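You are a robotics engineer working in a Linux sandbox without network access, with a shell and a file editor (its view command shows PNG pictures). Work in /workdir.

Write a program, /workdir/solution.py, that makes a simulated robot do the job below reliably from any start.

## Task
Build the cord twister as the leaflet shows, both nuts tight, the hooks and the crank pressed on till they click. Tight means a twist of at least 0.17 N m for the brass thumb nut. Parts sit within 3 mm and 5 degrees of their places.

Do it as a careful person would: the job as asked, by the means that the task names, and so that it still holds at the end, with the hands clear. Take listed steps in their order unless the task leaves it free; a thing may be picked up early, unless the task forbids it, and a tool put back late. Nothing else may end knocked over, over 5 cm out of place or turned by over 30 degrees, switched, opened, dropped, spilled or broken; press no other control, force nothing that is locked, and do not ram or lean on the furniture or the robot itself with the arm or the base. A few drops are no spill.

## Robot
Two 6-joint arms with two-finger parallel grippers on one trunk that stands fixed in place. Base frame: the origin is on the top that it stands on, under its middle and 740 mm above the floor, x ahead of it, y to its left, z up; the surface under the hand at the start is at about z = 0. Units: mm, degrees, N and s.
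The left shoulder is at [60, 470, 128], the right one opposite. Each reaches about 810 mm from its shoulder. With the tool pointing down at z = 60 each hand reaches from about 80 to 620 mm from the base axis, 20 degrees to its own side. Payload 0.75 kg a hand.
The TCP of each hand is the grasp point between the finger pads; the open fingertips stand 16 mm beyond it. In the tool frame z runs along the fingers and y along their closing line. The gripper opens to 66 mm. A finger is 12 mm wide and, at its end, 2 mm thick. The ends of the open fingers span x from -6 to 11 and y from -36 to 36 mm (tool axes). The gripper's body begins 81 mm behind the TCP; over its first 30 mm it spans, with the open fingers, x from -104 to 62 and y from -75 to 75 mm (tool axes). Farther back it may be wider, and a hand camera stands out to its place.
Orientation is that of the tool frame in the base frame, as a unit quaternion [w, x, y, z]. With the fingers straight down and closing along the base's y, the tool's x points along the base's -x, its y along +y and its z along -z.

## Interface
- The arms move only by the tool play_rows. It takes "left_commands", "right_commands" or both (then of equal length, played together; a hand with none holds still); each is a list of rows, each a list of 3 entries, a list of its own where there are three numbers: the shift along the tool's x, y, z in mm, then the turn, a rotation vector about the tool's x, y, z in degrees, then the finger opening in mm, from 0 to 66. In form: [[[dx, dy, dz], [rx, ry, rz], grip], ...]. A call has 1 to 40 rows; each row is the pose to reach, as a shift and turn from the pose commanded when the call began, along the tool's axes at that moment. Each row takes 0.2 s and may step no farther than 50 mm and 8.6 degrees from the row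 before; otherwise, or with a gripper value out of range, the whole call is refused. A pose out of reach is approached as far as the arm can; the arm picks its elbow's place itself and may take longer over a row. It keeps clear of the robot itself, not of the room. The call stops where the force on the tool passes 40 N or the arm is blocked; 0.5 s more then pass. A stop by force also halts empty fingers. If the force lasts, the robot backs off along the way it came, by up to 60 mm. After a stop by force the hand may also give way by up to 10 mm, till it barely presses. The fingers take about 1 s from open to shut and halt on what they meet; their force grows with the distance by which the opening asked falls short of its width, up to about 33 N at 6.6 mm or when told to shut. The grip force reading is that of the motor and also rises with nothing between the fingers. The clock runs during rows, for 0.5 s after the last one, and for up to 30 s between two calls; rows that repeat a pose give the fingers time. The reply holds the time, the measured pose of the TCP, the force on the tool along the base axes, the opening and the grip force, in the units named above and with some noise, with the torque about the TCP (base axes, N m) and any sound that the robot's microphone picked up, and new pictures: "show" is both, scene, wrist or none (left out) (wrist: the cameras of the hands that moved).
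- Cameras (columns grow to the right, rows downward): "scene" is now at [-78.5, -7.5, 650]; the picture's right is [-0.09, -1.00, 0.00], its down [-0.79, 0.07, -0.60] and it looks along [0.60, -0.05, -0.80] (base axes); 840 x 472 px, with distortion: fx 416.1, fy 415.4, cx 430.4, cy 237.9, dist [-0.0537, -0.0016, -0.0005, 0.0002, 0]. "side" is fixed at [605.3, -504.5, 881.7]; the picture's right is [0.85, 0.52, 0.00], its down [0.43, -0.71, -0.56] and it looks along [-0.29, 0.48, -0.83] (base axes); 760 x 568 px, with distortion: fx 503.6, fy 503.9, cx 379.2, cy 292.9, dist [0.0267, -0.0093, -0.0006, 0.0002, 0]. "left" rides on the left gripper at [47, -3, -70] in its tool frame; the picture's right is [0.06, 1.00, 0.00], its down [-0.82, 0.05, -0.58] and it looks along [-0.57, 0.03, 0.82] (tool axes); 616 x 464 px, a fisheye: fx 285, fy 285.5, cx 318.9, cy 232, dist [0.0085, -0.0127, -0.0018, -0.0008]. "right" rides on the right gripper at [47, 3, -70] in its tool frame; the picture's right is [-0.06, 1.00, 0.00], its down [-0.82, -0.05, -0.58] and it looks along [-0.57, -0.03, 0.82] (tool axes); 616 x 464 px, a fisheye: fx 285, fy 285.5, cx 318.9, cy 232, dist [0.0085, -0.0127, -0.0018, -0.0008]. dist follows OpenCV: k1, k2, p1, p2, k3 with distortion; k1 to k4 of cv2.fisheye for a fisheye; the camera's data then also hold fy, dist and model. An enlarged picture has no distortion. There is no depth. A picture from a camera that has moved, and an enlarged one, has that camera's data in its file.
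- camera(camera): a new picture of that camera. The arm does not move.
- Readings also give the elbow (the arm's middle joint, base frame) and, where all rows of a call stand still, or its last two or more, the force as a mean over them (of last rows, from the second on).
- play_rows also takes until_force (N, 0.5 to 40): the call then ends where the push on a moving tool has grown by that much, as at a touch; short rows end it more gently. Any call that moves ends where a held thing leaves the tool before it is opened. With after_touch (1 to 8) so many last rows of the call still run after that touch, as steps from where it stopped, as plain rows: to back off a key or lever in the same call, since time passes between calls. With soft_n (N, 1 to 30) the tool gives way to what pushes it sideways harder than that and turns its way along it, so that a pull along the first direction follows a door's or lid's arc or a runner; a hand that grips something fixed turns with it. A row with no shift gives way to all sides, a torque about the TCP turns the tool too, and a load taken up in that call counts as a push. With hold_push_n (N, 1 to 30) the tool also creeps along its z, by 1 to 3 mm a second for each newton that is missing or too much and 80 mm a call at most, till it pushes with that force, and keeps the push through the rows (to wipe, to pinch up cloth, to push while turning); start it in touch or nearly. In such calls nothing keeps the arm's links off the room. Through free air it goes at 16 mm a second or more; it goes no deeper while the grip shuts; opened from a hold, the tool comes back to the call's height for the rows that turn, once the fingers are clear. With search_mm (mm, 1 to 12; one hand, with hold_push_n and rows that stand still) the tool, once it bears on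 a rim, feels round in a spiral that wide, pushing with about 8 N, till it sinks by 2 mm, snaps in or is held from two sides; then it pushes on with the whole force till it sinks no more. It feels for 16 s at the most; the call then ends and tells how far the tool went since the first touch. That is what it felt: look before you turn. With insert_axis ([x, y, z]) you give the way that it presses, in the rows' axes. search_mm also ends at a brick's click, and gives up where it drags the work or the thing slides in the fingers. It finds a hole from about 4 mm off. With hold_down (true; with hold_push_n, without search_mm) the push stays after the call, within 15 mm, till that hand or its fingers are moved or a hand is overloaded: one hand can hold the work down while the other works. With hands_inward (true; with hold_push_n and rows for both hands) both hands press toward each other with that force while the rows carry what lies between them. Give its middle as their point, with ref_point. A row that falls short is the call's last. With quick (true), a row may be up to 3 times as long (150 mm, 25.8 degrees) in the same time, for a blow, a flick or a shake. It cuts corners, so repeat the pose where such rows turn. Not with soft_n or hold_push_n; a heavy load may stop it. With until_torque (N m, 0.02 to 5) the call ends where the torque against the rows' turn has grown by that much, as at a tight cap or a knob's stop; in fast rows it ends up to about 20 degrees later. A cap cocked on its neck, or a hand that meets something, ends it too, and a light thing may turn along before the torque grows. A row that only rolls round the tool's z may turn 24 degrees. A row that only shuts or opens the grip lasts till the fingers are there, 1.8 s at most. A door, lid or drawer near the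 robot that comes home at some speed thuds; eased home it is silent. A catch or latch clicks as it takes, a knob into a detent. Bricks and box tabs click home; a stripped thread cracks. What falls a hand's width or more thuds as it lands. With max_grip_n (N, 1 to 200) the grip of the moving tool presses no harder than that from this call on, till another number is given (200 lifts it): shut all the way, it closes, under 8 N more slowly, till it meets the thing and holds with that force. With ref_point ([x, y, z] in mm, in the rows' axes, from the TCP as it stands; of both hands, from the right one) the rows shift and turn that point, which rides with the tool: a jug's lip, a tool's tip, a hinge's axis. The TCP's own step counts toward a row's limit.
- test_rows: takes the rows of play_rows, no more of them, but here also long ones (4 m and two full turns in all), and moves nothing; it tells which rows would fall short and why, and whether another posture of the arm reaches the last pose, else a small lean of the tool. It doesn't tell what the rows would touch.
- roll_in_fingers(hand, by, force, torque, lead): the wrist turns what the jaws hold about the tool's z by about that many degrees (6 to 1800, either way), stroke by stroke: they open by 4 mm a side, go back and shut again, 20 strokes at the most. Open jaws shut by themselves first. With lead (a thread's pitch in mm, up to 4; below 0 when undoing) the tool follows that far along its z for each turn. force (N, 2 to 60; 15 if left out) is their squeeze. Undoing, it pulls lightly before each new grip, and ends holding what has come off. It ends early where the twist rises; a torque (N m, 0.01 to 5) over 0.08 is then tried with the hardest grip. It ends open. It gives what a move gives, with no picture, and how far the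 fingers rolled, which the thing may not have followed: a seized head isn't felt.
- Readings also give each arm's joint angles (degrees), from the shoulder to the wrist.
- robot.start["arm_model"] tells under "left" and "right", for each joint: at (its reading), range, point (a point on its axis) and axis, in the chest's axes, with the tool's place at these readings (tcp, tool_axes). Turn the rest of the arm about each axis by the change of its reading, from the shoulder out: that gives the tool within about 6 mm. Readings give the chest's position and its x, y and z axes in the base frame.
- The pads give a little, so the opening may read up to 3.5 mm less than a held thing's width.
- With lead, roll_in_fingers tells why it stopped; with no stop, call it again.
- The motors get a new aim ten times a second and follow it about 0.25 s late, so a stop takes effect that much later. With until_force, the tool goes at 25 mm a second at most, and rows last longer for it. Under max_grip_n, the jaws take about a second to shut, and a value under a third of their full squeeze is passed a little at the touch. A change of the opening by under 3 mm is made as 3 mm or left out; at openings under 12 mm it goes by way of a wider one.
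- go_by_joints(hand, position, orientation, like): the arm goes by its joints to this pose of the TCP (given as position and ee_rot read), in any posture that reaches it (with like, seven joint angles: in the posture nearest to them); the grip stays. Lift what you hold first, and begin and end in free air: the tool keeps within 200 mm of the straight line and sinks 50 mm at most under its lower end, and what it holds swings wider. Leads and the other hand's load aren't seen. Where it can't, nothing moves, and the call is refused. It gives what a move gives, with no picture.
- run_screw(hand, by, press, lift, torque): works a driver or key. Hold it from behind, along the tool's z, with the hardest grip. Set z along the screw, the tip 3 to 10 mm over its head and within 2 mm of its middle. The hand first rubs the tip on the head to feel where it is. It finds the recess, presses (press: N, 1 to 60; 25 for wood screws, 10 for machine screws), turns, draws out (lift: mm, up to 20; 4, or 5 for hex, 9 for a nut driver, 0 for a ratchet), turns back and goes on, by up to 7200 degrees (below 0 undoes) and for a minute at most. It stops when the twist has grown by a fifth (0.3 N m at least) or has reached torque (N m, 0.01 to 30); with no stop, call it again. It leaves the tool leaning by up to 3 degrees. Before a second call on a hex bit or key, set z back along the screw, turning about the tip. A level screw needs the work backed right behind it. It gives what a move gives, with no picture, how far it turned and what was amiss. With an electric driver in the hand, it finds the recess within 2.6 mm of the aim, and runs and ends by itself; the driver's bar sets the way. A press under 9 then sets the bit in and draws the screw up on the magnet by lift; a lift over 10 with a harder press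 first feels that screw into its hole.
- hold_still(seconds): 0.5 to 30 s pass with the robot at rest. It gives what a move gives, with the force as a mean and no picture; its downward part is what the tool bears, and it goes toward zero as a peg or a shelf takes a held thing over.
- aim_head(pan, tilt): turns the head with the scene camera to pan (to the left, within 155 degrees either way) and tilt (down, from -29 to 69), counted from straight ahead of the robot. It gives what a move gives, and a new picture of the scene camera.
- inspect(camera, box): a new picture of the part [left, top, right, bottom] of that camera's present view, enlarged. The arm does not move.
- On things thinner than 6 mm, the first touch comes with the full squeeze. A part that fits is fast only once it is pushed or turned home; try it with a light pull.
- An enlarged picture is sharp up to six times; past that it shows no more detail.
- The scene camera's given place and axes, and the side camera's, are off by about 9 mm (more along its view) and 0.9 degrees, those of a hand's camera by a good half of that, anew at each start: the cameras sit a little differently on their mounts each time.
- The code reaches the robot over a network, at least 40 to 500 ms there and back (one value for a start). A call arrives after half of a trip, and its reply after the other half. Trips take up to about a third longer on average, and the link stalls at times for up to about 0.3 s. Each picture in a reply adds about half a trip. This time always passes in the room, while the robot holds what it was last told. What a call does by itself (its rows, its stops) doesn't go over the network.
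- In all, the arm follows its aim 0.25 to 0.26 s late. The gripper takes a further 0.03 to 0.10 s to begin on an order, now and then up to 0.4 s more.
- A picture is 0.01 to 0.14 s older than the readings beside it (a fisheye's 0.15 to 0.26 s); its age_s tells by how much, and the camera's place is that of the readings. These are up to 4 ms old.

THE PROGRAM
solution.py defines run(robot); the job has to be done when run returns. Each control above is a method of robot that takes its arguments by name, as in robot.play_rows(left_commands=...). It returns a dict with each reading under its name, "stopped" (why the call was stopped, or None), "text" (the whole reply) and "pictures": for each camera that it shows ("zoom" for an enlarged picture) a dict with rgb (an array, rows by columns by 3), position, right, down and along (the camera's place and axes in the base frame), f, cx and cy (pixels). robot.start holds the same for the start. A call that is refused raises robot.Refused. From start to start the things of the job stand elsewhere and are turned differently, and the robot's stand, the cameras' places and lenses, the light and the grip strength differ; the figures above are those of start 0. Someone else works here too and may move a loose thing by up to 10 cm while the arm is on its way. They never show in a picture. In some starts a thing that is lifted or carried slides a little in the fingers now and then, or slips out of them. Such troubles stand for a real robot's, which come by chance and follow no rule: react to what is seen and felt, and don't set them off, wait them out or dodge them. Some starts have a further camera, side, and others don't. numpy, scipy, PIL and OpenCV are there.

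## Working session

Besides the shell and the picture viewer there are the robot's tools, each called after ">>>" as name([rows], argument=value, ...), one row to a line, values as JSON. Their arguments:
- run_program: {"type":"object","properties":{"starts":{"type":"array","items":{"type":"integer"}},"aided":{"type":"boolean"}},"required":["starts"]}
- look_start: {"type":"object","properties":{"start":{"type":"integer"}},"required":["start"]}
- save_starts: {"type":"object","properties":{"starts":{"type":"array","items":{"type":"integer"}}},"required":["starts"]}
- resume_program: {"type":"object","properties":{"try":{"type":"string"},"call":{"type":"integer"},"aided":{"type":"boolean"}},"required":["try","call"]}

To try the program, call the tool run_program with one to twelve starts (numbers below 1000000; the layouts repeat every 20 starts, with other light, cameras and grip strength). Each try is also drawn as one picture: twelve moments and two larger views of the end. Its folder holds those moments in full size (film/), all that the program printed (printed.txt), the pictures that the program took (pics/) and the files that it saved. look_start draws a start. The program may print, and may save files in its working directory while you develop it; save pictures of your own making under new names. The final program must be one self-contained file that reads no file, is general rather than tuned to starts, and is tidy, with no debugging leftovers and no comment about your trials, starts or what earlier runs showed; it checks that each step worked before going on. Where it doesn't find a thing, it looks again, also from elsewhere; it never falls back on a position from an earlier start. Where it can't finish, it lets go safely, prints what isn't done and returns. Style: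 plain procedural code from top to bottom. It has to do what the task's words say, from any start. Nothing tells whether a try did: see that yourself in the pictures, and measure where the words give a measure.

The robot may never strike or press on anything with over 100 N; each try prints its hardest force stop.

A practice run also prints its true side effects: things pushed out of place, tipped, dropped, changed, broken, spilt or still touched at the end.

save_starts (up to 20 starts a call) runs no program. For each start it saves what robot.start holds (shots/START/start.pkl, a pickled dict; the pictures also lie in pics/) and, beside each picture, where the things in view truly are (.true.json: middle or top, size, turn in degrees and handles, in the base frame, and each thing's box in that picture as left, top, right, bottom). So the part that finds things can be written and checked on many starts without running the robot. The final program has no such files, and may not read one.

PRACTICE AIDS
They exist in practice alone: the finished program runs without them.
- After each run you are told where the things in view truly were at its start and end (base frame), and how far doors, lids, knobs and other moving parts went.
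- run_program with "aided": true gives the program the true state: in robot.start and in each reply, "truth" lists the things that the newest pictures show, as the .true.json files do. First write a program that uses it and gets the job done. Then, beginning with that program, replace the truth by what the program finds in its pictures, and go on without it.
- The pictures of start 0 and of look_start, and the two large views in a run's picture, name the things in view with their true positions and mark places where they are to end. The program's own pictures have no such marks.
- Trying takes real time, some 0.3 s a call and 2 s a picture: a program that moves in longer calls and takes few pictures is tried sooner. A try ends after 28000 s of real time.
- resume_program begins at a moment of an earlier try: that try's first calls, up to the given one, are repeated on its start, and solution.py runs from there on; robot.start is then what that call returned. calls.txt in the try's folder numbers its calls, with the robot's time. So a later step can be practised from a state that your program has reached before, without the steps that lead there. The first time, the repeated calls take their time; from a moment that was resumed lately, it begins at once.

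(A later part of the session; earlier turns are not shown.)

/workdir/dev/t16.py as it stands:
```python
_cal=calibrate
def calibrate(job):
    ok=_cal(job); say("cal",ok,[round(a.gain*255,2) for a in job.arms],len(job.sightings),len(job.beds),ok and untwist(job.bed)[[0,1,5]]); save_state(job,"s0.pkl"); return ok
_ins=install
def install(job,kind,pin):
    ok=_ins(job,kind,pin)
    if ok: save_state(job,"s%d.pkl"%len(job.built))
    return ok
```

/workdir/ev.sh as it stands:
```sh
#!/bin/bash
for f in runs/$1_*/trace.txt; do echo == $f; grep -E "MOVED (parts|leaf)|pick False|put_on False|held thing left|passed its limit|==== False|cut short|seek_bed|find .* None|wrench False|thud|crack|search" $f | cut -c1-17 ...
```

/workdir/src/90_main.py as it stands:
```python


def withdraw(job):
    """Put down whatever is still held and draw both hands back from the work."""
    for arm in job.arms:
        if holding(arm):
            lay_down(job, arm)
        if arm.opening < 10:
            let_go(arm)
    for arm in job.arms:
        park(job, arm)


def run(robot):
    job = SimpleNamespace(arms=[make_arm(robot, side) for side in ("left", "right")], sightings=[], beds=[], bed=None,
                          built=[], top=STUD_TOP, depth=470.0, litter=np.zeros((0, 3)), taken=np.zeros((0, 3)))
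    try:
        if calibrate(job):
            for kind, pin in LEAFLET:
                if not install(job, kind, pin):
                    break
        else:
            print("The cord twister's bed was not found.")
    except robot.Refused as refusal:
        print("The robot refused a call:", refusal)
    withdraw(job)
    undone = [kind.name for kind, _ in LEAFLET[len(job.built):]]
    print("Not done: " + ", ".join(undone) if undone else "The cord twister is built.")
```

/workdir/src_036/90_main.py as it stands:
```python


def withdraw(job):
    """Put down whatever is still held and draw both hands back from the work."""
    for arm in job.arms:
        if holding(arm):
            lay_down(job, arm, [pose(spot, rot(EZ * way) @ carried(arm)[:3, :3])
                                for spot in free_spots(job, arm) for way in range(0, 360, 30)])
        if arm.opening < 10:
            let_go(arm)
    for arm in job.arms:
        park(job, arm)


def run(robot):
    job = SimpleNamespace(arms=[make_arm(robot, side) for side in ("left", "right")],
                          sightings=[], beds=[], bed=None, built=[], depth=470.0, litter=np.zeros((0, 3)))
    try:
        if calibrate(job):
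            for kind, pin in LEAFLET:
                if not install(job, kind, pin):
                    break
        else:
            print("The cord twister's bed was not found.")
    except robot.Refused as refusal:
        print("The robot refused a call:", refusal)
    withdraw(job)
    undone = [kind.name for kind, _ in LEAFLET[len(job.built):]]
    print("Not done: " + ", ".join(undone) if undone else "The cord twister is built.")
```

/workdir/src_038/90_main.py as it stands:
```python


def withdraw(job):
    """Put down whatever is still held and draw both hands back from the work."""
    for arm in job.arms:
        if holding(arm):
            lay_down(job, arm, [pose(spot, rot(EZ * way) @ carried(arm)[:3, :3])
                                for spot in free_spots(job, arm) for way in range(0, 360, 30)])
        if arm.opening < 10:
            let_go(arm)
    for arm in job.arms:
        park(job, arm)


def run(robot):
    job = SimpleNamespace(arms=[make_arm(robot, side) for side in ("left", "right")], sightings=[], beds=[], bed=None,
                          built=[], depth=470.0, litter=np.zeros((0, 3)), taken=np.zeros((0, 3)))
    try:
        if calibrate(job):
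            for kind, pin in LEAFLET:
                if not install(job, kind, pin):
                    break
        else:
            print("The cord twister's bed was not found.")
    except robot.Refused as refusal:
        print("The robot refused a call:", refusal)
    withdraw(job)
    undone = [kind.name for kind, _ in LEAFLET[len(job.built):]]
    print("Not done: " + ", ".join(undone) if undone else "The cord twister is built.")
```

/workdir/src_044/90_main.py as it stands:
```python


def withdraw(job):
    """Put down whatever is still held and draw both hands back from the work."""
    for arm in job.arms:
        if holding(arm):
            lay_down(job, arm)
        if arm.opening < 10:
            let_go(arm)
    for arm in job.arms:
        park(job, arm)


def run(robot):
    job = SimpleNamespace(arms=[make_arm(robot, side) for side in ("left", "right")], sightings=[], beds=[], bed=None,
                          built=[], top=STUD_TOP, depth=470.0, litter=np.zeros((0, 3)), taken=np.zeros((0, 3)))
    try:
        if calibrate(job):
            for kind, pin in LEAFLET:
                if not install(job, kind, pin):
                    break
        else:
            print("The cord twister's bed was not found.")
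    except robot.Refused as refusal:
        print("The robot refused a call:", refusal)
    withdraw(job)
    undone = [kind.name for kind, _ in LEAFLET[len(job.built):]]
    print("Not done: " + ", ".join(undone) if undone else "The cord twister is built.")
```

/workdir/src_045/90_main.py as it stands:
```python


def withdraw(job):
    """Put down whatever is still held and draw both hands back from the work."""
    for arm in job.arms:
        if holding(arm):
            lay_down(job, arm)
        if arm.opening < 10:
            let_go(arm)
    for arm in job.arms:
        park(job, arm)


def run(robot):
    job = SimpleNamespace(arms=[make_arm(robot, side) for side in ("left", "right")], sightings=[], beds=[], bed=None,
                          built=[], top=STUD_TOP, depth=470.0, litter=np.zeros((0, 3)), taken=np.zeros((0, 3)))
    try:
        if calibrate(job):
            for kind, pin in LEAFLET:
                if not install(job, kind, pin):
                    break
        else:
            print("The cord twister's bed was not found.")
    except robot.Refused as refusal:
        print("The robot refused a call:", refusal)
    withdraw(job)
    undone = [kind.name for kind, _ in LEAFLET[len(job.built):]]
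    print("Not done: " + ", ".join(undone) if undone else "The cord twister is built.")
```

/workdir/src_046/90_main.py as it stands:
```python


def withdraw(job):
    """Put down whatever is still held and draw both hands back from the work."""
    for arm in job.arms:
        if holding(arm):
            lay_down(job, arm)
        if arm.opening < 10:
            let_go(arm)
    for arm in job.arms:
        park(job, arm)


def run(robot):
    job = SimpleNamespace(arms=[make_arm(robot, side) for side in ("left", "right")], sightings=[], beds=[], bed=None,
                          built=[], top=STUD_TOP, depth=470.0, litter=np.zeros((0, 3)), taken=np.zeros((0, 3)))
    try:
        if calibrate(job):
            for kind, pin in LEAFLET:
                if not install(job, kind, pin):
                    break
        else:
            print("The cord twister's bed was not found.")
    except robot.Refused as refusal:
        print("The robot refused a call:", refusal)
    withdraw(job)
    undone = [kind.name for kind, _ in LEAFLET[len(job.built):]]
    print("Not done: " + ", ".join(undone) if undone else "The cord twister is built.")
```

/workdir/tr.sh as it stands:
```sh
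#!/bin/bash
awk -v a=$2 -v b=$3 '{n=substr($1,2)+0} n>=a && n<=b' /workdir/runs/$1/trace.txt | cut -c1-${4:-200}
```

>>> run_program(starts=[46,211,284,217,231,202,277,263], aided=true)

```text
start 46: the program ran to its end; ended at 1799 s after 944 calls; force stops 0; side effects: none; picture: runs/058_start46/film.png
truly, at the start (base frame, mm): cord twister bed middle [313.0, 45.0, 26.0], turned -158.0 degrees; plain white gear middle [418.0, 310.0, 12.0], turned 147.0 degrees; plain white gear middle [383.0, 230.0, 12.0], turned -144.0 degrees; orange hook gear middle [304.0, 304.0, 23.0], turned 132.0 degrees; orange hook gear middle [443.0, 230.0, 23.0], turned -92.0 degrees; orange hook gear middle [465.0, 378.0, 23.0], turned 37.0 degrees; large black gear middle [301.0, 410.0, 23.0], turned -63.0 degrees; cover plate middle [352.0, -342.0, 17.0], turned 0.0 degrees; brass thumb nut middle [323.0, -272.0, 13.0], turned 171.0 degrees; brass thumb nut middle [503.0, -221.0, 9.0], turned -95.0 degrees; red hook middle [445.0, -150.0, 8.0], turned 15.0 degrees; red hook middle [433.0, -196.0, 14.0], turned -30.0 degrees; red hook middle [514.0, -291.0, 8.0], turned -46.0 degrees; black crank middle [225.0, -221.0, 16.0], turned -135.0 degrees; parts board middle [352.0, -272.0, 10.0], turned -90.0 degrees; parts board middle [360.0, 308.0, 7.0], turned -92.0 degrees
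truly, at the end (base frame, mm): cord twister bed middle [311.0, 49.0, 26.0], turned -158.0 degrees; plain white gear middle [297.0, 43.0, 24.0], turned 96.0 degrees; plain white gear middle [353.0, 66.0, 24.0], turned -143.0 degrees; orange hook gear middle [325.0, 54.0, 35.0], turned 173.0 degrees; orange hook gear middle [377.0, 47.0, 35.0], turned -68.0 degrees; orange hook gear middle [357.0, 96.0, 35.0], turned -65.0 degrees; large black gear middle [262.0, 29.0, 35.0], turned -117.0 degrees; cover plate middle [308.0, 49.0, 34.0], turned -158.0 degrees; brass thumb nut middle [410.0, 88.0, 44.0], turned 164.0 degrees; brass thumb nut middle [206.0, 7.0, 44.0], turned 75.0 degrees; red hook middle [357.0, 96.0, 60.0], turned -171.0 degrees; red hook middle [325.0, 55.0, 60.0], turned 59.0 degrees; red hook middle [377.0, 47.0, 60.0], turned -159.0 degrees; black crank middle [260.0, 15.0, 60.0], turned -95.0 degrees; parts board middle [359.0, 308.0, 7.0], turned -92.0 degrees; yellow t-shirt middle [362.0, 641.0, 32.0], its own corners (two of the hem, then the upper outer ends) [[441.0, 646.0, 1.0], [369.0, 637.0, 1.0], [312.0, 739.0, 1.0], [417.0, 564.0, 1.0]], the middle of its top edge [278.0, 664.0, 5.0], 20% lying open
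The cord twister is built.

start 211: the program ran to its end; ended at 2120 s after 1047 calls; force stops 0; side effects: none; picture: runs/058_start211/film.png
truly, at the start (base frame, mm): cord twister bed middle [319.0, 57.0, 26.0], turned 174.0 degrees; plain white gear middle [387.0, 244.0, 10.0], turned 52.0 degrees; plain white gear middle [325.0, 243.0, 10.0], turned -3.0 degrees; orange hook gear middle [342.0, 431.0, 23.0], turned -138.0 degrees; orange hook gear middle [305.0, 339.0, 23.0], turned -36.0 degrees; orange hook gear middle [444.0, 332.0, 23.0], turned 91.0 degrees; large black gear middle [480.0, 511.0, 21.0], turned 178.0 degrees; cover plate middle [365.0, -285.0, 17.0], turned 0.0 degrees; brass thumb nut middle [393.0, -98.0, 13.0], turned 14.0 degrees; brass thumb nut middle [356.0, -207.0, 13.0], turned 59.0 degrees; red hook middle [354.0, -166.0, 14.0], turned -125.0 degrees; red hook middle [344.0, -85.0, 8.0], turned -28.0 degrees; red hook middle [339.0, -133.0, 14.0], turned -56.0 degrees; black crank middle [199.0, -139.0, 8.0], turned 10.0 degrees; parts board middle [365.0, 375.0, 7.0], turned -90.0 degrees; parts board middle [365.0, -215.0, 10.0], turned -90.0 degrees
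truly, at the end (base frame, mm): cord twister bed middle [318.0, 62.0, 26.0], turned 176.0 degrees; plain white gear middle [303.0, 63.0, 24.0], turned 70.0 degrees; plain white gear middle [363.0, 58.0, 24.0], turned -49.0 degrees; orange hook gear middle [381.0, 84.0, 35.0], turned 117.0 degrees; orange hook gear middle [333.0, 61.0, 35.0], turned -33.0 degrees; orange hook gear middle [377.0, 31.0, 35.0], turned 115.0 degrees; large black gear middle [265.0, 66.0, 35.0], turned 35.0 degrees; cover plate middle [315.0, 63.0, 34.0], turned 175.0 degrees; brass thumb nut middle [205.0, 71.0, 44.0], turned 34.0 degrees; brass thumb nut middle [424.0, 54.0, 44.0], turned 10.0 degrees; red hook middle [377.0, 31.0, 60.0], turned -171.0 degrees; red hook middle [333.0, 61.0, 60.0], turned 131.0 degrees; red hook middle [380.0, 84.0, 60.0], turned 157.0 degrees; black crank middle [257.0, 54.0, 60.0], turned -123.0 degrees; parts board middle [365.0, 375.0, 7.0], turned -90.0 degrees; yellow t-shirt middle [362.0, 691.0, 32.0], its own corners (two of the hem, then the upper outer ends) [[441.0, 695.0, 1.0], [369.0, 687.0, 1.0], [313.0, 789.0, 1.0], [417.0, 614.0, 1.0]], the middle of its top edge [278.0, 714.0, 5.0], 20% lying open
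The cord twister is built.

start 284: the program ran to its end; ended at 1922 s after 1038 calls; force stops 0; side effects: none; picture: runs/058_start284/film.png
truly, at the start (base frame, mm): cord twister bed middle [316.0, 38.0, 26.0], turned 172.0 degrees; plain white gear middle [382.0, 186.0, 12.0], turned -95.0 degrees; plain white gear middle [332.0, 211.0, 12.0], turned -7.0 degrees; orange hook gear middle [345.0, 403.0, 21.0], turned -89.0 degrees; orange hook gear middle [434.0, 187.0, 23.0], turned -164.0 degrees; orange hook gear middle [519.0, 410.0, 17.0], turned 89.0 degrees; large black gear middle [333.0, 287.0, 23.0], turned -31.0 degrees; cover plate middle [365.0, -385.0, 17.0], turned 0.0 degrees; brass thumb nut middle [460.0, -290.0, 13.0], turned -90.0 degrees; brass thumb nut middle [463.0, -181.0, 7.0], turned -155.0 degrees; red hook middle [316.0, -307.0, 14.0], turned 76.0 degrees; red hook middle [417.0, -313.0, 14.0], turned 93.0 degrees; red hook middle [373.0, -288.0, 14.0], turned -61.0 degrees; black crank middle [176.0, -225.0, 8.0], turned -157.0 degrees; parts board middle [365.0, 275.0, 7.0], turned -90.0 degrees; parts board middle [365.0, -315.0, 10.0], turned -90.0 degrees
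truly, at the end (base frame, mm): cord twister bed middle [315.0, 46.0, 26.0], turned 173.0 degrees; plain white gear middle [299.0, 47.0, 24.0], turned -81.0 degrees; plain white gear middle [360.0, 41.0, 24.0], turned -22.0 degrees; orange hook gear middle [372.0, 13.0, 35.0], turned 114.0 degrees; orange hook gear middle [378.0, 65.0, 35.0], turned 145.0 degrees; orange hook gear middle [330.0, 44.0, 35.0], turned 53.0 degrees; large black gear middle [262.0, 52.0, 35.0], turned -67.0 degrees; cover plate middle [312.0, 47.0, 34.0], turned 173.0 degrees; brass thumb nut middle [420.0, 34.0, 44.0], turned -137.0 degrees; brass thumb nut middle [202.0, 59.0, 44.0], turned 177.0 degrees; red hook middle [330.0, 44.0, 60.0], turned 52.0 degrees; red hook middle [372.0, 13.0, 60.0], turned -68.0 degrees; red hook middle [378.0, 65.0, 60.0], turned -93.0 degrees; black crank middle [267.0, 39.0, 60.0], turned -68.0 degrees; yellow t-shirt middle [362.0, 591.0, 32.0], its own corners (two of the hem, then the upper outer ends) [[441.0, 595.0, 1.0], [369.0, 587.0, 1.0], [313.0, 689.0, 1.0], [417.0, 514.0, 1.0]], the middle of its top edge [278.0, 614.0, 5.0], 20% lying open; parts board middle [365.0, -315.0, 10.0], turned -90.0 degrees
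The cord twister is built.

start 217: the program ran to its end; ended at 2132 s after 1138 calls; force stops 0; side effects: none; picture: runs/058_start217/film.png
truly, at the start (base frame, mm): cord twister bed middle [278.0, -39.0, 26.0], turned 17.0 degrees; plain white gear middle [414.0, 146.0, 10.0], turned -156.0 degrees; plain white gear middle [310.0, 147.0, 10.0], turned 5.0 degrees; orange hook gear middle [349.0, 330.0, 23.0], turned 132.0 degrees; orange hook gear middle [400.0, 200.0, 23.0], turned -90.0 degrees; orange hook gear middle [267.0, 297.0, 23.0], turned 11.0 degrees; large black gear middle [277.0, 389.0, 23.0], turned 52.0 degrees; cover plate middle [312.0, -422.0, 17.0], turned -2.0 degrees; brass thumb nut middle [299.0, -310.0, 13.0], turned -83.0 degrees; brass thumb nut middle [377.0, -316.0, 13.0], turned -91.0 degrees; red hook middle [461.0, -276.0, 11.0], turned -125.0 degrees; red hook middle [261.0, -342.0, 14.0], turned -9.0 degrees; red hook middle [299.0, -354.0, 14.0], turned -114.0 degrees; black crank middle [159.0, -289.0, 13.0], turned 43.0 degrees; parts board middle [315.0, 275.0, 7.0], turned -90.0 degrees; parts board middle [314.0, -352.0, 10.0], turned -92.0 degrees
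truly, at the end (base frame, mm): cord twister bed middle [277.0, -47.0, 26.0], turned 14.0 degrees; plain white gear middle [293.0, -43.0, 24.0], turned -29.0 degrees; plain white gear middle [234.0, -58.0, 24.0], turned -30.0 degrees; orange hook gear middle [226.0, -87.0, 35.0], turned 74.0 degrees; orange hook gear middle [213.0, -36.0, 35.0], turned -105.0 degrees; orange hook gear middle [263.0, -50.0, 35.0], turned 43.0 degrees; large black gear middle [330.0, -34.0, 35.0], turned -4.0 degrees; cover plate middle [282.0, -45.0, 34.0], turned 14.0 degrees; brass thumb nut middle [388.0, -19.0, 44.0], turned -117.0 degrees; brass thumb nut middle [175.0, -73.0, 44.0], turned -134.0 degrees; red hook middle [263.0, -50.0, 60.0], turned -87.0 degrees; red hook middle [213.0, -36.0, 60.0], turned 27.0 degrees; red hook middle [226.0, -87.0, 60.0], turned 100.0 degrees; black crank middle [330.0, -48.0, 60.0], turned -90.0 degrees; yellow t-shirt middle [312.0, 591.0, 32.0], its own corners (two of the hem, then the upper outer ends) [[391.0, 595.0, 1.0], [319.0, 587.0, 1.0], [263.0, 689.0, 1.0], [367.0, 514.0, 1.0]], the middle of its top edge [228.0, 614.0, 5.0], 20% lying open; parts board middle [313.0, -352.0, 10.0], turned -92.0 degrees
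The cord twister is built.

start 231: the program ran to its end; ended at 2055 s after 1054 calls; force stops 0; side effects: none; picture: runs/058_start231/film.png
truly, at the start (base frame, mm): cord twister bed middle [319.0, 57.0, 26.0], turned 174.0 degrees; plain white gear middle [387.0, 244.0, 10.0], turned 52.0 degrees; plain white gear middle [325.0, 243.0, 10.0], turned -3.0 degrees; orange hook gear middle [342.0, 431.0, 23.0], turned -138.0 degrees; orange hook gear middle [305.0, 339.0, 23.0], turned -36.0 degrees; orange hook gear middle [444.0, 332.0, 23.0], turned 91.0 degrees; large black gear middle [480.0, 511.0, 21.0], turned 178.0 degrees; cover plate middle [365.0, -285.0, 17.0], turned 0.0 degrees; brass thumb nut middle [393.0, -98.0, 13.0], turned 14.0 degrees; brass thumb nut middle [356.0, -207.0, 13.0], turned 60.0 degrees; red hook middle [354.0, -166.0, 14.0], turned -125.0 degrees; red hook middle [344.0, -85.0, 8.0], turned -28.0 degrees; red hook middle [339.0, -133.0, 14.0], turned -56.0 degrees; black crank middle [199.0, -139.0, 8.0], turned 11.0 degrees; parts board middle [365.0, 375.0, 7.0], turned -90.0 degrees; parts board middle [365.0, -215.0, 10.0], turned -90.0 degrees
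truly, at the end (base frame, mm): cord twister bed middle [319.0, 60.0, 26.0], turned 175.0 degrees; plain white gear middle [303.0, 61.0, 24.0], turned 103.0 degrees; plain white gear middle [364.0, 56.0, 24.0], turned 13.0 degrees; orange hook gear middle [381.0, 81.0, 35.0], turned 116.0 degrees; orange hook gear middle [333.0, 59.0, 35.0], turned -39.0 degrees; orange hook gear middle [377.0, 29.0, 35.0], turned -6.0 degrees; large black gear middle [265.0, 64.0, 35.0], turned 33.0 degrees; cover plate middle [316.0, 60.0, 34.0], turned 175.0 degrees; brass thumb nut middle [424.0, 51.0, 44.0], turned 33.0 degrees; brass thumb nut middle [205.0, 69.0, 44.0], turned 33.0 degrees; red hook middle [381.0, 81.0, 60.0], turned 110.0 degrees; red hook middle [333.0, 59.0, 60.0], turned 87.0 degrees; red hook middle [377.0, 29.0, 60.0], turned -180.0 degrees; black crank middle [256.0, 53.0, 60.0], turned -128.0 degrees; parts board middle [365.0, 375.0, 7.0], turned -90.0 degrees; yellow t-shirt middle [362.0, 691.0, 32.0], its own corners (two of the hem, then the upper outer ends) [[441.0, 696.0, 1.0], [369.0, 687.0, 1.0], [312.0, 789.0, 1.0], [417.0, 614.0, 1.0]], the middle of its top edge [278.0, 714.0, 5.0], 20% lying open
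The cord twister is built.

start 202: the program ran to its end; ended at 2333 s after 1216 calls; force stops 1, the hardest at 40 N; side effects: none; picture: runs/058_start202/film.png
truly, at the start (base frame, mm): cord twister bed middle [275.0, 29.0, 26.0], turned -105.0 degrees; plain white gear middle [433.0, 313.0, 12.0], turned -53.0 degrees; plain white gear middle [266.0, 234.0, 12.0], turned 75.0 degrees; orange hook gear middle [316.0, 326.0, 23.0], turned -140.0 degrees; orange hook gear middle [411.0, 207.0, 23.0], turned -170.0 degrees; orange hook gear middle [375.0, 343.0, 23.0], turned -101.0 degrees; large black gear middle [255.0, 398.0, 23.0], turned 27.0 degrees; cover plate middle [301.0, -343.0, 17.0], turned -2.0 degrees; brass thumb nut middle [297.0, -266.0, 13.0], turned -108.0 degrees; brass thumb nut middle [354.0, -149.0, 11.0], turned -175.0 degrees; red hook middle [459.0, -203.0, 8.0], turned -168.0 degrees; red hook middle [420.0, -272.0, 14.0], turned 7.0 degrees; red hook middle [284.0, -178.0, 14.0], turned 45.0 degrees; black crank middle [179.0, -199.0, 16.0], turned 147.0 degrees; leaflet middle [579.0, 15.0, 133.0], turned -91.0 degrees; parts board middle [303.0, -273.0, 10.0], turned -92.0 degrees
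truly, at the end (base frame, mm): cord twister bed middle [269.0, 31.0, 26.0], turned -104.0 degrees; plain white gear middle [265.0, 16.0, 24.0], turned 1.0 degrees; plain white gear middle [280.0, 75.0, 24.0], turned 31.0 degrees; orange hook gear middle [273.0, 45.0, 35.0], turned 165.0 degrees; orange hook gear middle [309.0, 83.0, 35.0], turned -103.0 degrees; orange hook gear middle [258.0, 95.0, 35.0], turned -134.0 degrees; large black gear middle [256.0, -22.0, 35.0], turned -24.0 degrees; cover plate middle [269.0, 27.0, 34.0], turned -104.0 degrees; brass thumb nut middle [242.0, -80.0, 44.0], turned -150.0 degrees; brass thumb nut middle [295.0, 134.0, 44.0], turned -152.0 degrees; red hook middle [273.0, 45.0, 60.0], turned -139.0 degrees; red hook middle [309.0, 83.0, 60.0], turned 157.0 degrees; red hook middle [258.0, 96.0, 60.0], turned 91.0 degrees; black crank middle [249.0, -9.0, 60.0], turned 121.0 degrees; parts board middle [319.0, 325.0, 7.0], turned -90.0 degrees; yellow t-shirt middle [312.0, 641.0, 32.0], its own corners (two of the hem, then the upper outer ends) [[391.0, 645.0, 1.0], [319.0, 637.0, 1.0], [263.0, 739.0, 1.0], [367.0, 564.0, 1.0]], the middle of its top edge [228.0, 664.0, 5.0], 20% lying open
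The cord twister is built.

start 277: the program ran to its end; ended at 1922 s after 1014 calls; force stops 0; side effects: none; picture: runs/058_start277/film.png
truly, at the start (base frame, mm): cord twister bed middle [278.0, -39.0, 26.0], turned 17.0 degrees; plain white gear middle [414.0, 146.0, 10.0], turned -156.0 degrees; plain white gear middle [310.0, 147.0, 10.0], turned 5.0 degrees; orange hook gear middle [349.0, 330.0, 23.0], turned 132.0 degrees; orange hook gear middle [400.0, 200.0, 23.0], turned -90.0 degrees; orange hook gear middle [267.0, 297.0, 23.0], turned 11.0 degrees; large black gear middle [277.0, 389.0, 23.0], turned 52.0 degrees; cover plate middle [312.0, -422.0, 17.0], turned -2.0 degrees; brass thumb nut middle [299.0, -310.0, 13.0], turned -83.0 degrees; brass thumb nut middle [377.0, -316.0, 13.0], turned -91.0 degrees; red hook middle [461.0, -276.0, 11.0], turned -125.0 degrees; red hook middle [261.0, -342.0, 14.0], turned -9.0 degrees; red hook middle [299.0, -354.0, 14.0], turned -114.0 degrees; black crank middle [159.0, -289.0, 13.0], turned 43.0 degrees; parts board middle [315.0, 275.0, 7.0], turned -90.0 degrees; leaflet middle [570.0, -20.0, 133.0], turned -90.0 degrees
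truly, at the end (base frame, mm): cord twister bed middle [277.0, -45.0, 26.0], turned 14.0 degrees; plain white gear middle [292.0, -42.0, 24.0], turned -94.0 degrees; plain white gear middle [234.0, -56.0, 24.0], turned -91.0 degrees; orange hook gear middle [225.0, -85.0, 35.0], turned 73.0 degrees; orange hook gear middle [213.0, -34.0, 35.0], turned -106.0 degrees; orange hook gear middle [263.0, -48.0, 35.0], turned 44.0 degrees; large black gear middle [329.0, -32.0, 35.0], turned -1.0 degrees; cover plate middle [282.0, -43.0, 34.0], turned 14.0 degrees; brass thumb nut middle [388.0, -17.0, 44.0], turned -114.0 degrees; brass thumb nut middle [174.0, -71.0, 44.0], turned -118.0 degrees; red hook middle [263.0, -48.0, 60.0], turned -97.0 degrees; red hook middle [225.0, -85.0, 60.0], turned -107.0 degrees; red hook middle [213.0, -34.0, 60.0], turned 109.0 degrees; black crank middle [330.0, -46.0, 60.0], turned -89.0 degrees; yellow t-shirt middle [312.0, 591.0, 32.0], its own corners (two of the hem, then the upper outer ends) [[391.0, 595.0, 1.0], [319.0, 587.0, 1.0], [263.0, 689.0, 1.0], [367.0, 514.0, 1.0]], the middle of its top edge [228.0, 614.0, 5.0], 20% lying open; parts board middle [313.0, -352.0, 10.0], turned -92.0 degrees
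The cord twister is built.

start 263: the program ran to its end; ended at 2245 s after 991 calls; force stops 0; side effects: none; picture: runs/058_start263/film.png
truly, at the start (base frame, mm): cord twister bed middle [280.0, 11.0, 26.0], turned -30.0 degrees; plain white gear middle [470.0, 403.0, 6.0], turned -123.0 degrees; plain white gear middle [427.0, 244.0, 12.0], turned -164.0 degrees; orange hook gear middle [347.0, 274.0, 23.0], turned 45.0 degrees; orange hook gear middle [378.0, 178.0, 23.0], turned -148.0 degrees; orange hook gear middle [256.0, 212.0, 23.0], turned -139.0 degrees; large black gear middle [371.0, 367.0, 23.0], turned 70.0 degrees; cover plate middle [315.0, -385.0, 17.0], turned 0.0 degrees; brass thumb nut middle [369.0, -187.0, 10.0], turned -7.0 degrees; brass thumb nut middle [303.0, -284.0, 13.0], turned 130.0 degrees; red hook middle [413.0, -294.0, 14.0], turned -26.0 degrees; red hook middle [271.0, -206.0, 14.0], turned -157.0 degrees; red hook middle [432.0, -203.0, 14.0], turned 105.0 degrees; black crank middle [107.0, -190.0, 8.0], turned -90.0 degrees; leaflet middle [578.0, -55.0, 133.0], turned -89.0 degrees; parts board middle [316.0, 267.0, 7.0], turned -90.0 degrees
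truly, at the end (base frame, mm): cord twister bed middle [278.0, 11.0, 26.0], turned -34.0 degrees; plain white gear middle [292.0, 2.0, 24.0], turned 162.0 degrees; plain white gear middle [241.0, 36.0, 24.0], turned -80.0 degrees; orange hook gear middle [214.0, 23.0, 35.0], turned -64.0 degrees; orange hook gear middle [243.0, 67.0, 35.0], turned 176.0 degrees; orange hook gear middle [266.0, 19.0, 35.0], turned -154.0 degrees; large black gear middle [323.0, -19.0, 35.0], turned 25.0 degrees; cover plate middle [282.0, 8.0, 34.0], turned -34.0 degrees; brass thumb nut middle [373.0, -53.0, 44.0], turned -65.0 degrees; brass thumb nut middle [190.0, 70.0, 44.0], turned 109.0 degrees; red hook middle [214.0, 23.0, 60.0], turned -168.0 degrees; red hook middle [266.0, 19.0, 60.0], turned -94.0 degrees; red hook middle [243.0, 66.0, 60.0], turned -103.0 degrees; black crank middle [319.0, -32.0, 60.0], turned -109.0 degrees; yellow t-shirt middle [312.0, 591.0, 32.0], its own corners (two of the hem, then the upper outer ends) [[391.0, 595.0, 1.0], [319.0, 587.0, 1.0], [263.0, 689.0, 1.0], [367.0, 514.0, 1.0]], the middle of its top edge [228.0, 614.0, 5.0], 20% lying open; parts board middle [315.0, -315.0, 10.0], turned -90.0 degrees
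The cord twister is built.
```

```bash
cd /workdir && ls && ./ev.sh 058 | tail -60
```

```text
__pycache__
build.sh
dbg.py
dev
dev0.py
ev.sh
final_039.py
final_046.py
full.sh
kin.py
lib.py
mont.py
pics
plot.py
py
runs
seg.sh
shots
solution.py
src
src_032
src_034
src_035
src_036
src_038
src_044
src_045
src_046
start0
tmp
tr.sh
vis0.py
== runs/058_start202/trace.txt
[494 910]   !! MOVED parts board [4. 0. 0.]
[495 912]      >> play_rows stopped in row 5 (left hand): the held thing left the tool; the commanded pose is now the measured one
[495 912]      >> cut short left [ 24. -14. 142.  -0.  53.  68.] [-0.2  0.4  0.7  0.  -0.5  0. ]
[497 913]  pick False w10.9
[513 936]        >> play_rows stopped in row 2 (left hand): the force on the tool passed its limit at 40 N (the readings are from after the stop); the commanded pose is n
[513 936]        >> cut short left [ 32.  -6. 141. -12.  51.  52.] [ 0.2 -2.1 -0.6 -0.2  0.7  0. ]
[517 943]      >> play_rows stopped in row 11 (left hand): the held thing left the tool; the commanded pose is now the measured one
[517 943]      >> cut short left [ 54.   6. 110.  -9.  78.  49.] [-12.8 -30.4  48.4  -2.  -13.2   9.3]
[517 943]  put_on False
[901 2043]  !! MOVED parts board [3. 1. 0.]
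[1064 2385]   !! MOVED parts board [-3. -2.  0.]
== runs/058_start211/trace.txt
[948 2234]  pick False w30.0
== runs/058_start217/trace.txt
[343 513]      >> cut short left [ 37.  34.  33.  -1. 113. -38.] [-0.9 -4.3  8.2  1.1 -4.1 -0.1]
== runs/058_start231/trace.txt
[956 2198]  pick False w29.8
== runs/058_start263/trace.txt
== runs/058_start277/trace.txt
== runs/058_start284/trace.txt
== runs/058_start46/trace.txt
```

```bash
cd /workdir && cat build.sh full.sh ev.sh && wc -l src/*.py
```

```text
#!/bin/bash
# build.sh [extra files]: library plus extra files -> solution.py
cd /workdir; cat src/[0-8]*.py > lib.py; cat lib.py "$@" > solution.py
#!/bin/bash
cd /workdir; ./build.sh src/90_main.py dev/real.py dev/log.py dev/trace.py dev/t16.py; python3 -c "import solution"
#!/bin/bash
for f in runs/$1_*/trace.txt; do echo == $f; grep -E "MOVED (parts|leaf)|pick False|put_on False|held thing left|passed its limit|==== False|cut short|seek_bed|find .* None|wrench False|thud|crack|search" $f | cut -c1-170; done
   12 src/00_head.py
   78 src/10_geom.py
  150 src/15_shapes.py
  173 src/20_arm.py
   93 src/25_moves.py
  108 src/27_room.py
   41 src/30_cam.py
  187 src/35_track.py
   97 src/37_maps.py
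  137 src/40_calib.py
  148 src/45_find.py
  274 src/50_handle.py
  133 src/60_fasten.py
   61 src/70_build.py
   28 src/90_main.py
 1720 total
```

```bash
cd /workdir && ./tr.sh 058_start202 488 535 200 | head -90
```

```text
[493 909]    lower False off 3.8
[493 909]   reach_round s0.96 n487 moved [-0.3  0.2  0.1] grip-in-hand [ 0.  -2.1 -1.3] F[ 2.6 -1.4  1. ]
[494 910]   !! MOVED parts board [4. 0. 0.]
[495 912]      >> play_rows stopped in row 5 (left hand): the held thing left the tool; the commanded pose is now the measured one
[495 912]      >> cut short left [ 24. -14. 142.  -0.  53.  68.] [-0.2  0.4  0.7  0.  -0.5  0. ]
[495 912]   lift True 25.7 left load lag [0. 0. 0. 0. 0. 0.]
[497 913]   lift True 25.4 left empty lag [-0.   0.5  0.6  0.  -0.3  0.2]
[497 913]  pick False w10.9
[504 922]   fit_part cover plate s0.95 n267 [264.1 381.3   6.4] t1 h-91 | err [ 4.1 -0.7  0.4] true t0 y-90.0
[504 922]  find cover plate [264.1 381.3   6.4] t1 h-91
[504 922]  plan_way 23.5 left yaw90 pitch-10 q[ 32.  -5. 141. -12.  50.  52.]
[513 936]        >> play_rows stopped in row 2 (left hand): the force on the tool passed its limit at 40 N (the readings are from after the stop); the commanded pose is now the measured one
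[513 936]        >> cut short left [ 32.  -6. 141. -12.  51.  52.] [ 0.2 -2.1 -0.6 -0.2  0.7  0. ]
[514 937]    lower False off 4.6
[514 937]   reach_round s0.96 n485 moved [-0.5  0.1  0.1] grip-in-hand [ 0.  -1.7 -0.4] F[ 0.6 -0.2  2. ]
[516 940]   lift True 25.5 left load lag [-0.   0.9  0.3  0.  -0.1 -0.2]
[516 940]  pick True w35.4
[517 943]      >> play_rows stopped in row 11 (left hand): the held thing left the tool; the commanded pose is now the measured one
[517 943]      >> cut short left [ 54.   6. 110.  -9.  78.  49.] [-12.8 -30.4  48.4  -2.  -13.2   9.3]
[517 943]  put_on False
[519 944]  lift True 23.8 left empty lag [ 0.   0.9  0.3 -0.2 -0.2 -0.1]
[525 953]   fit_part cover plate s0.96 n277 [265.5 277.3  11.8] t2 h-103 | err [ 2.7 -0.5  1. ] true t3 y-103.0
[525 953]  find cover plate [265.5 277.3  11.8] t2 h-103
[525 953]  plan_way 5.7 left yaw77 pitch-0 q[ 43.   1. 132.  -1.  48.  60.]
[533 965]   reach_round s0.95 n472 moved [-0.2  0.2 -0.3] grip-in-hand [-0.3  0.1 -5.6] F[-1.6  0.1 -1.5]
[535 970]   lift True 24.3 left load lag [ 0.1  0.7  0.5 -0.2 -0.4 -0.6]
[535 970]  pick True w35.4
```

```bash
cd /workdir && ./build.sh src/90_main.py && python3 -c "import solution" && cp solution.py final_059.py && rm -rf src_059 && cp -r src src_059 && awk 'length>120' solution.py | wc -l && grep -nE "open\(|pickle|truth|imwrite|np\.save|debug|TODO" solution.py; wc solution.py
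```

```text
0
 1720 11406 83244 solution.py
```

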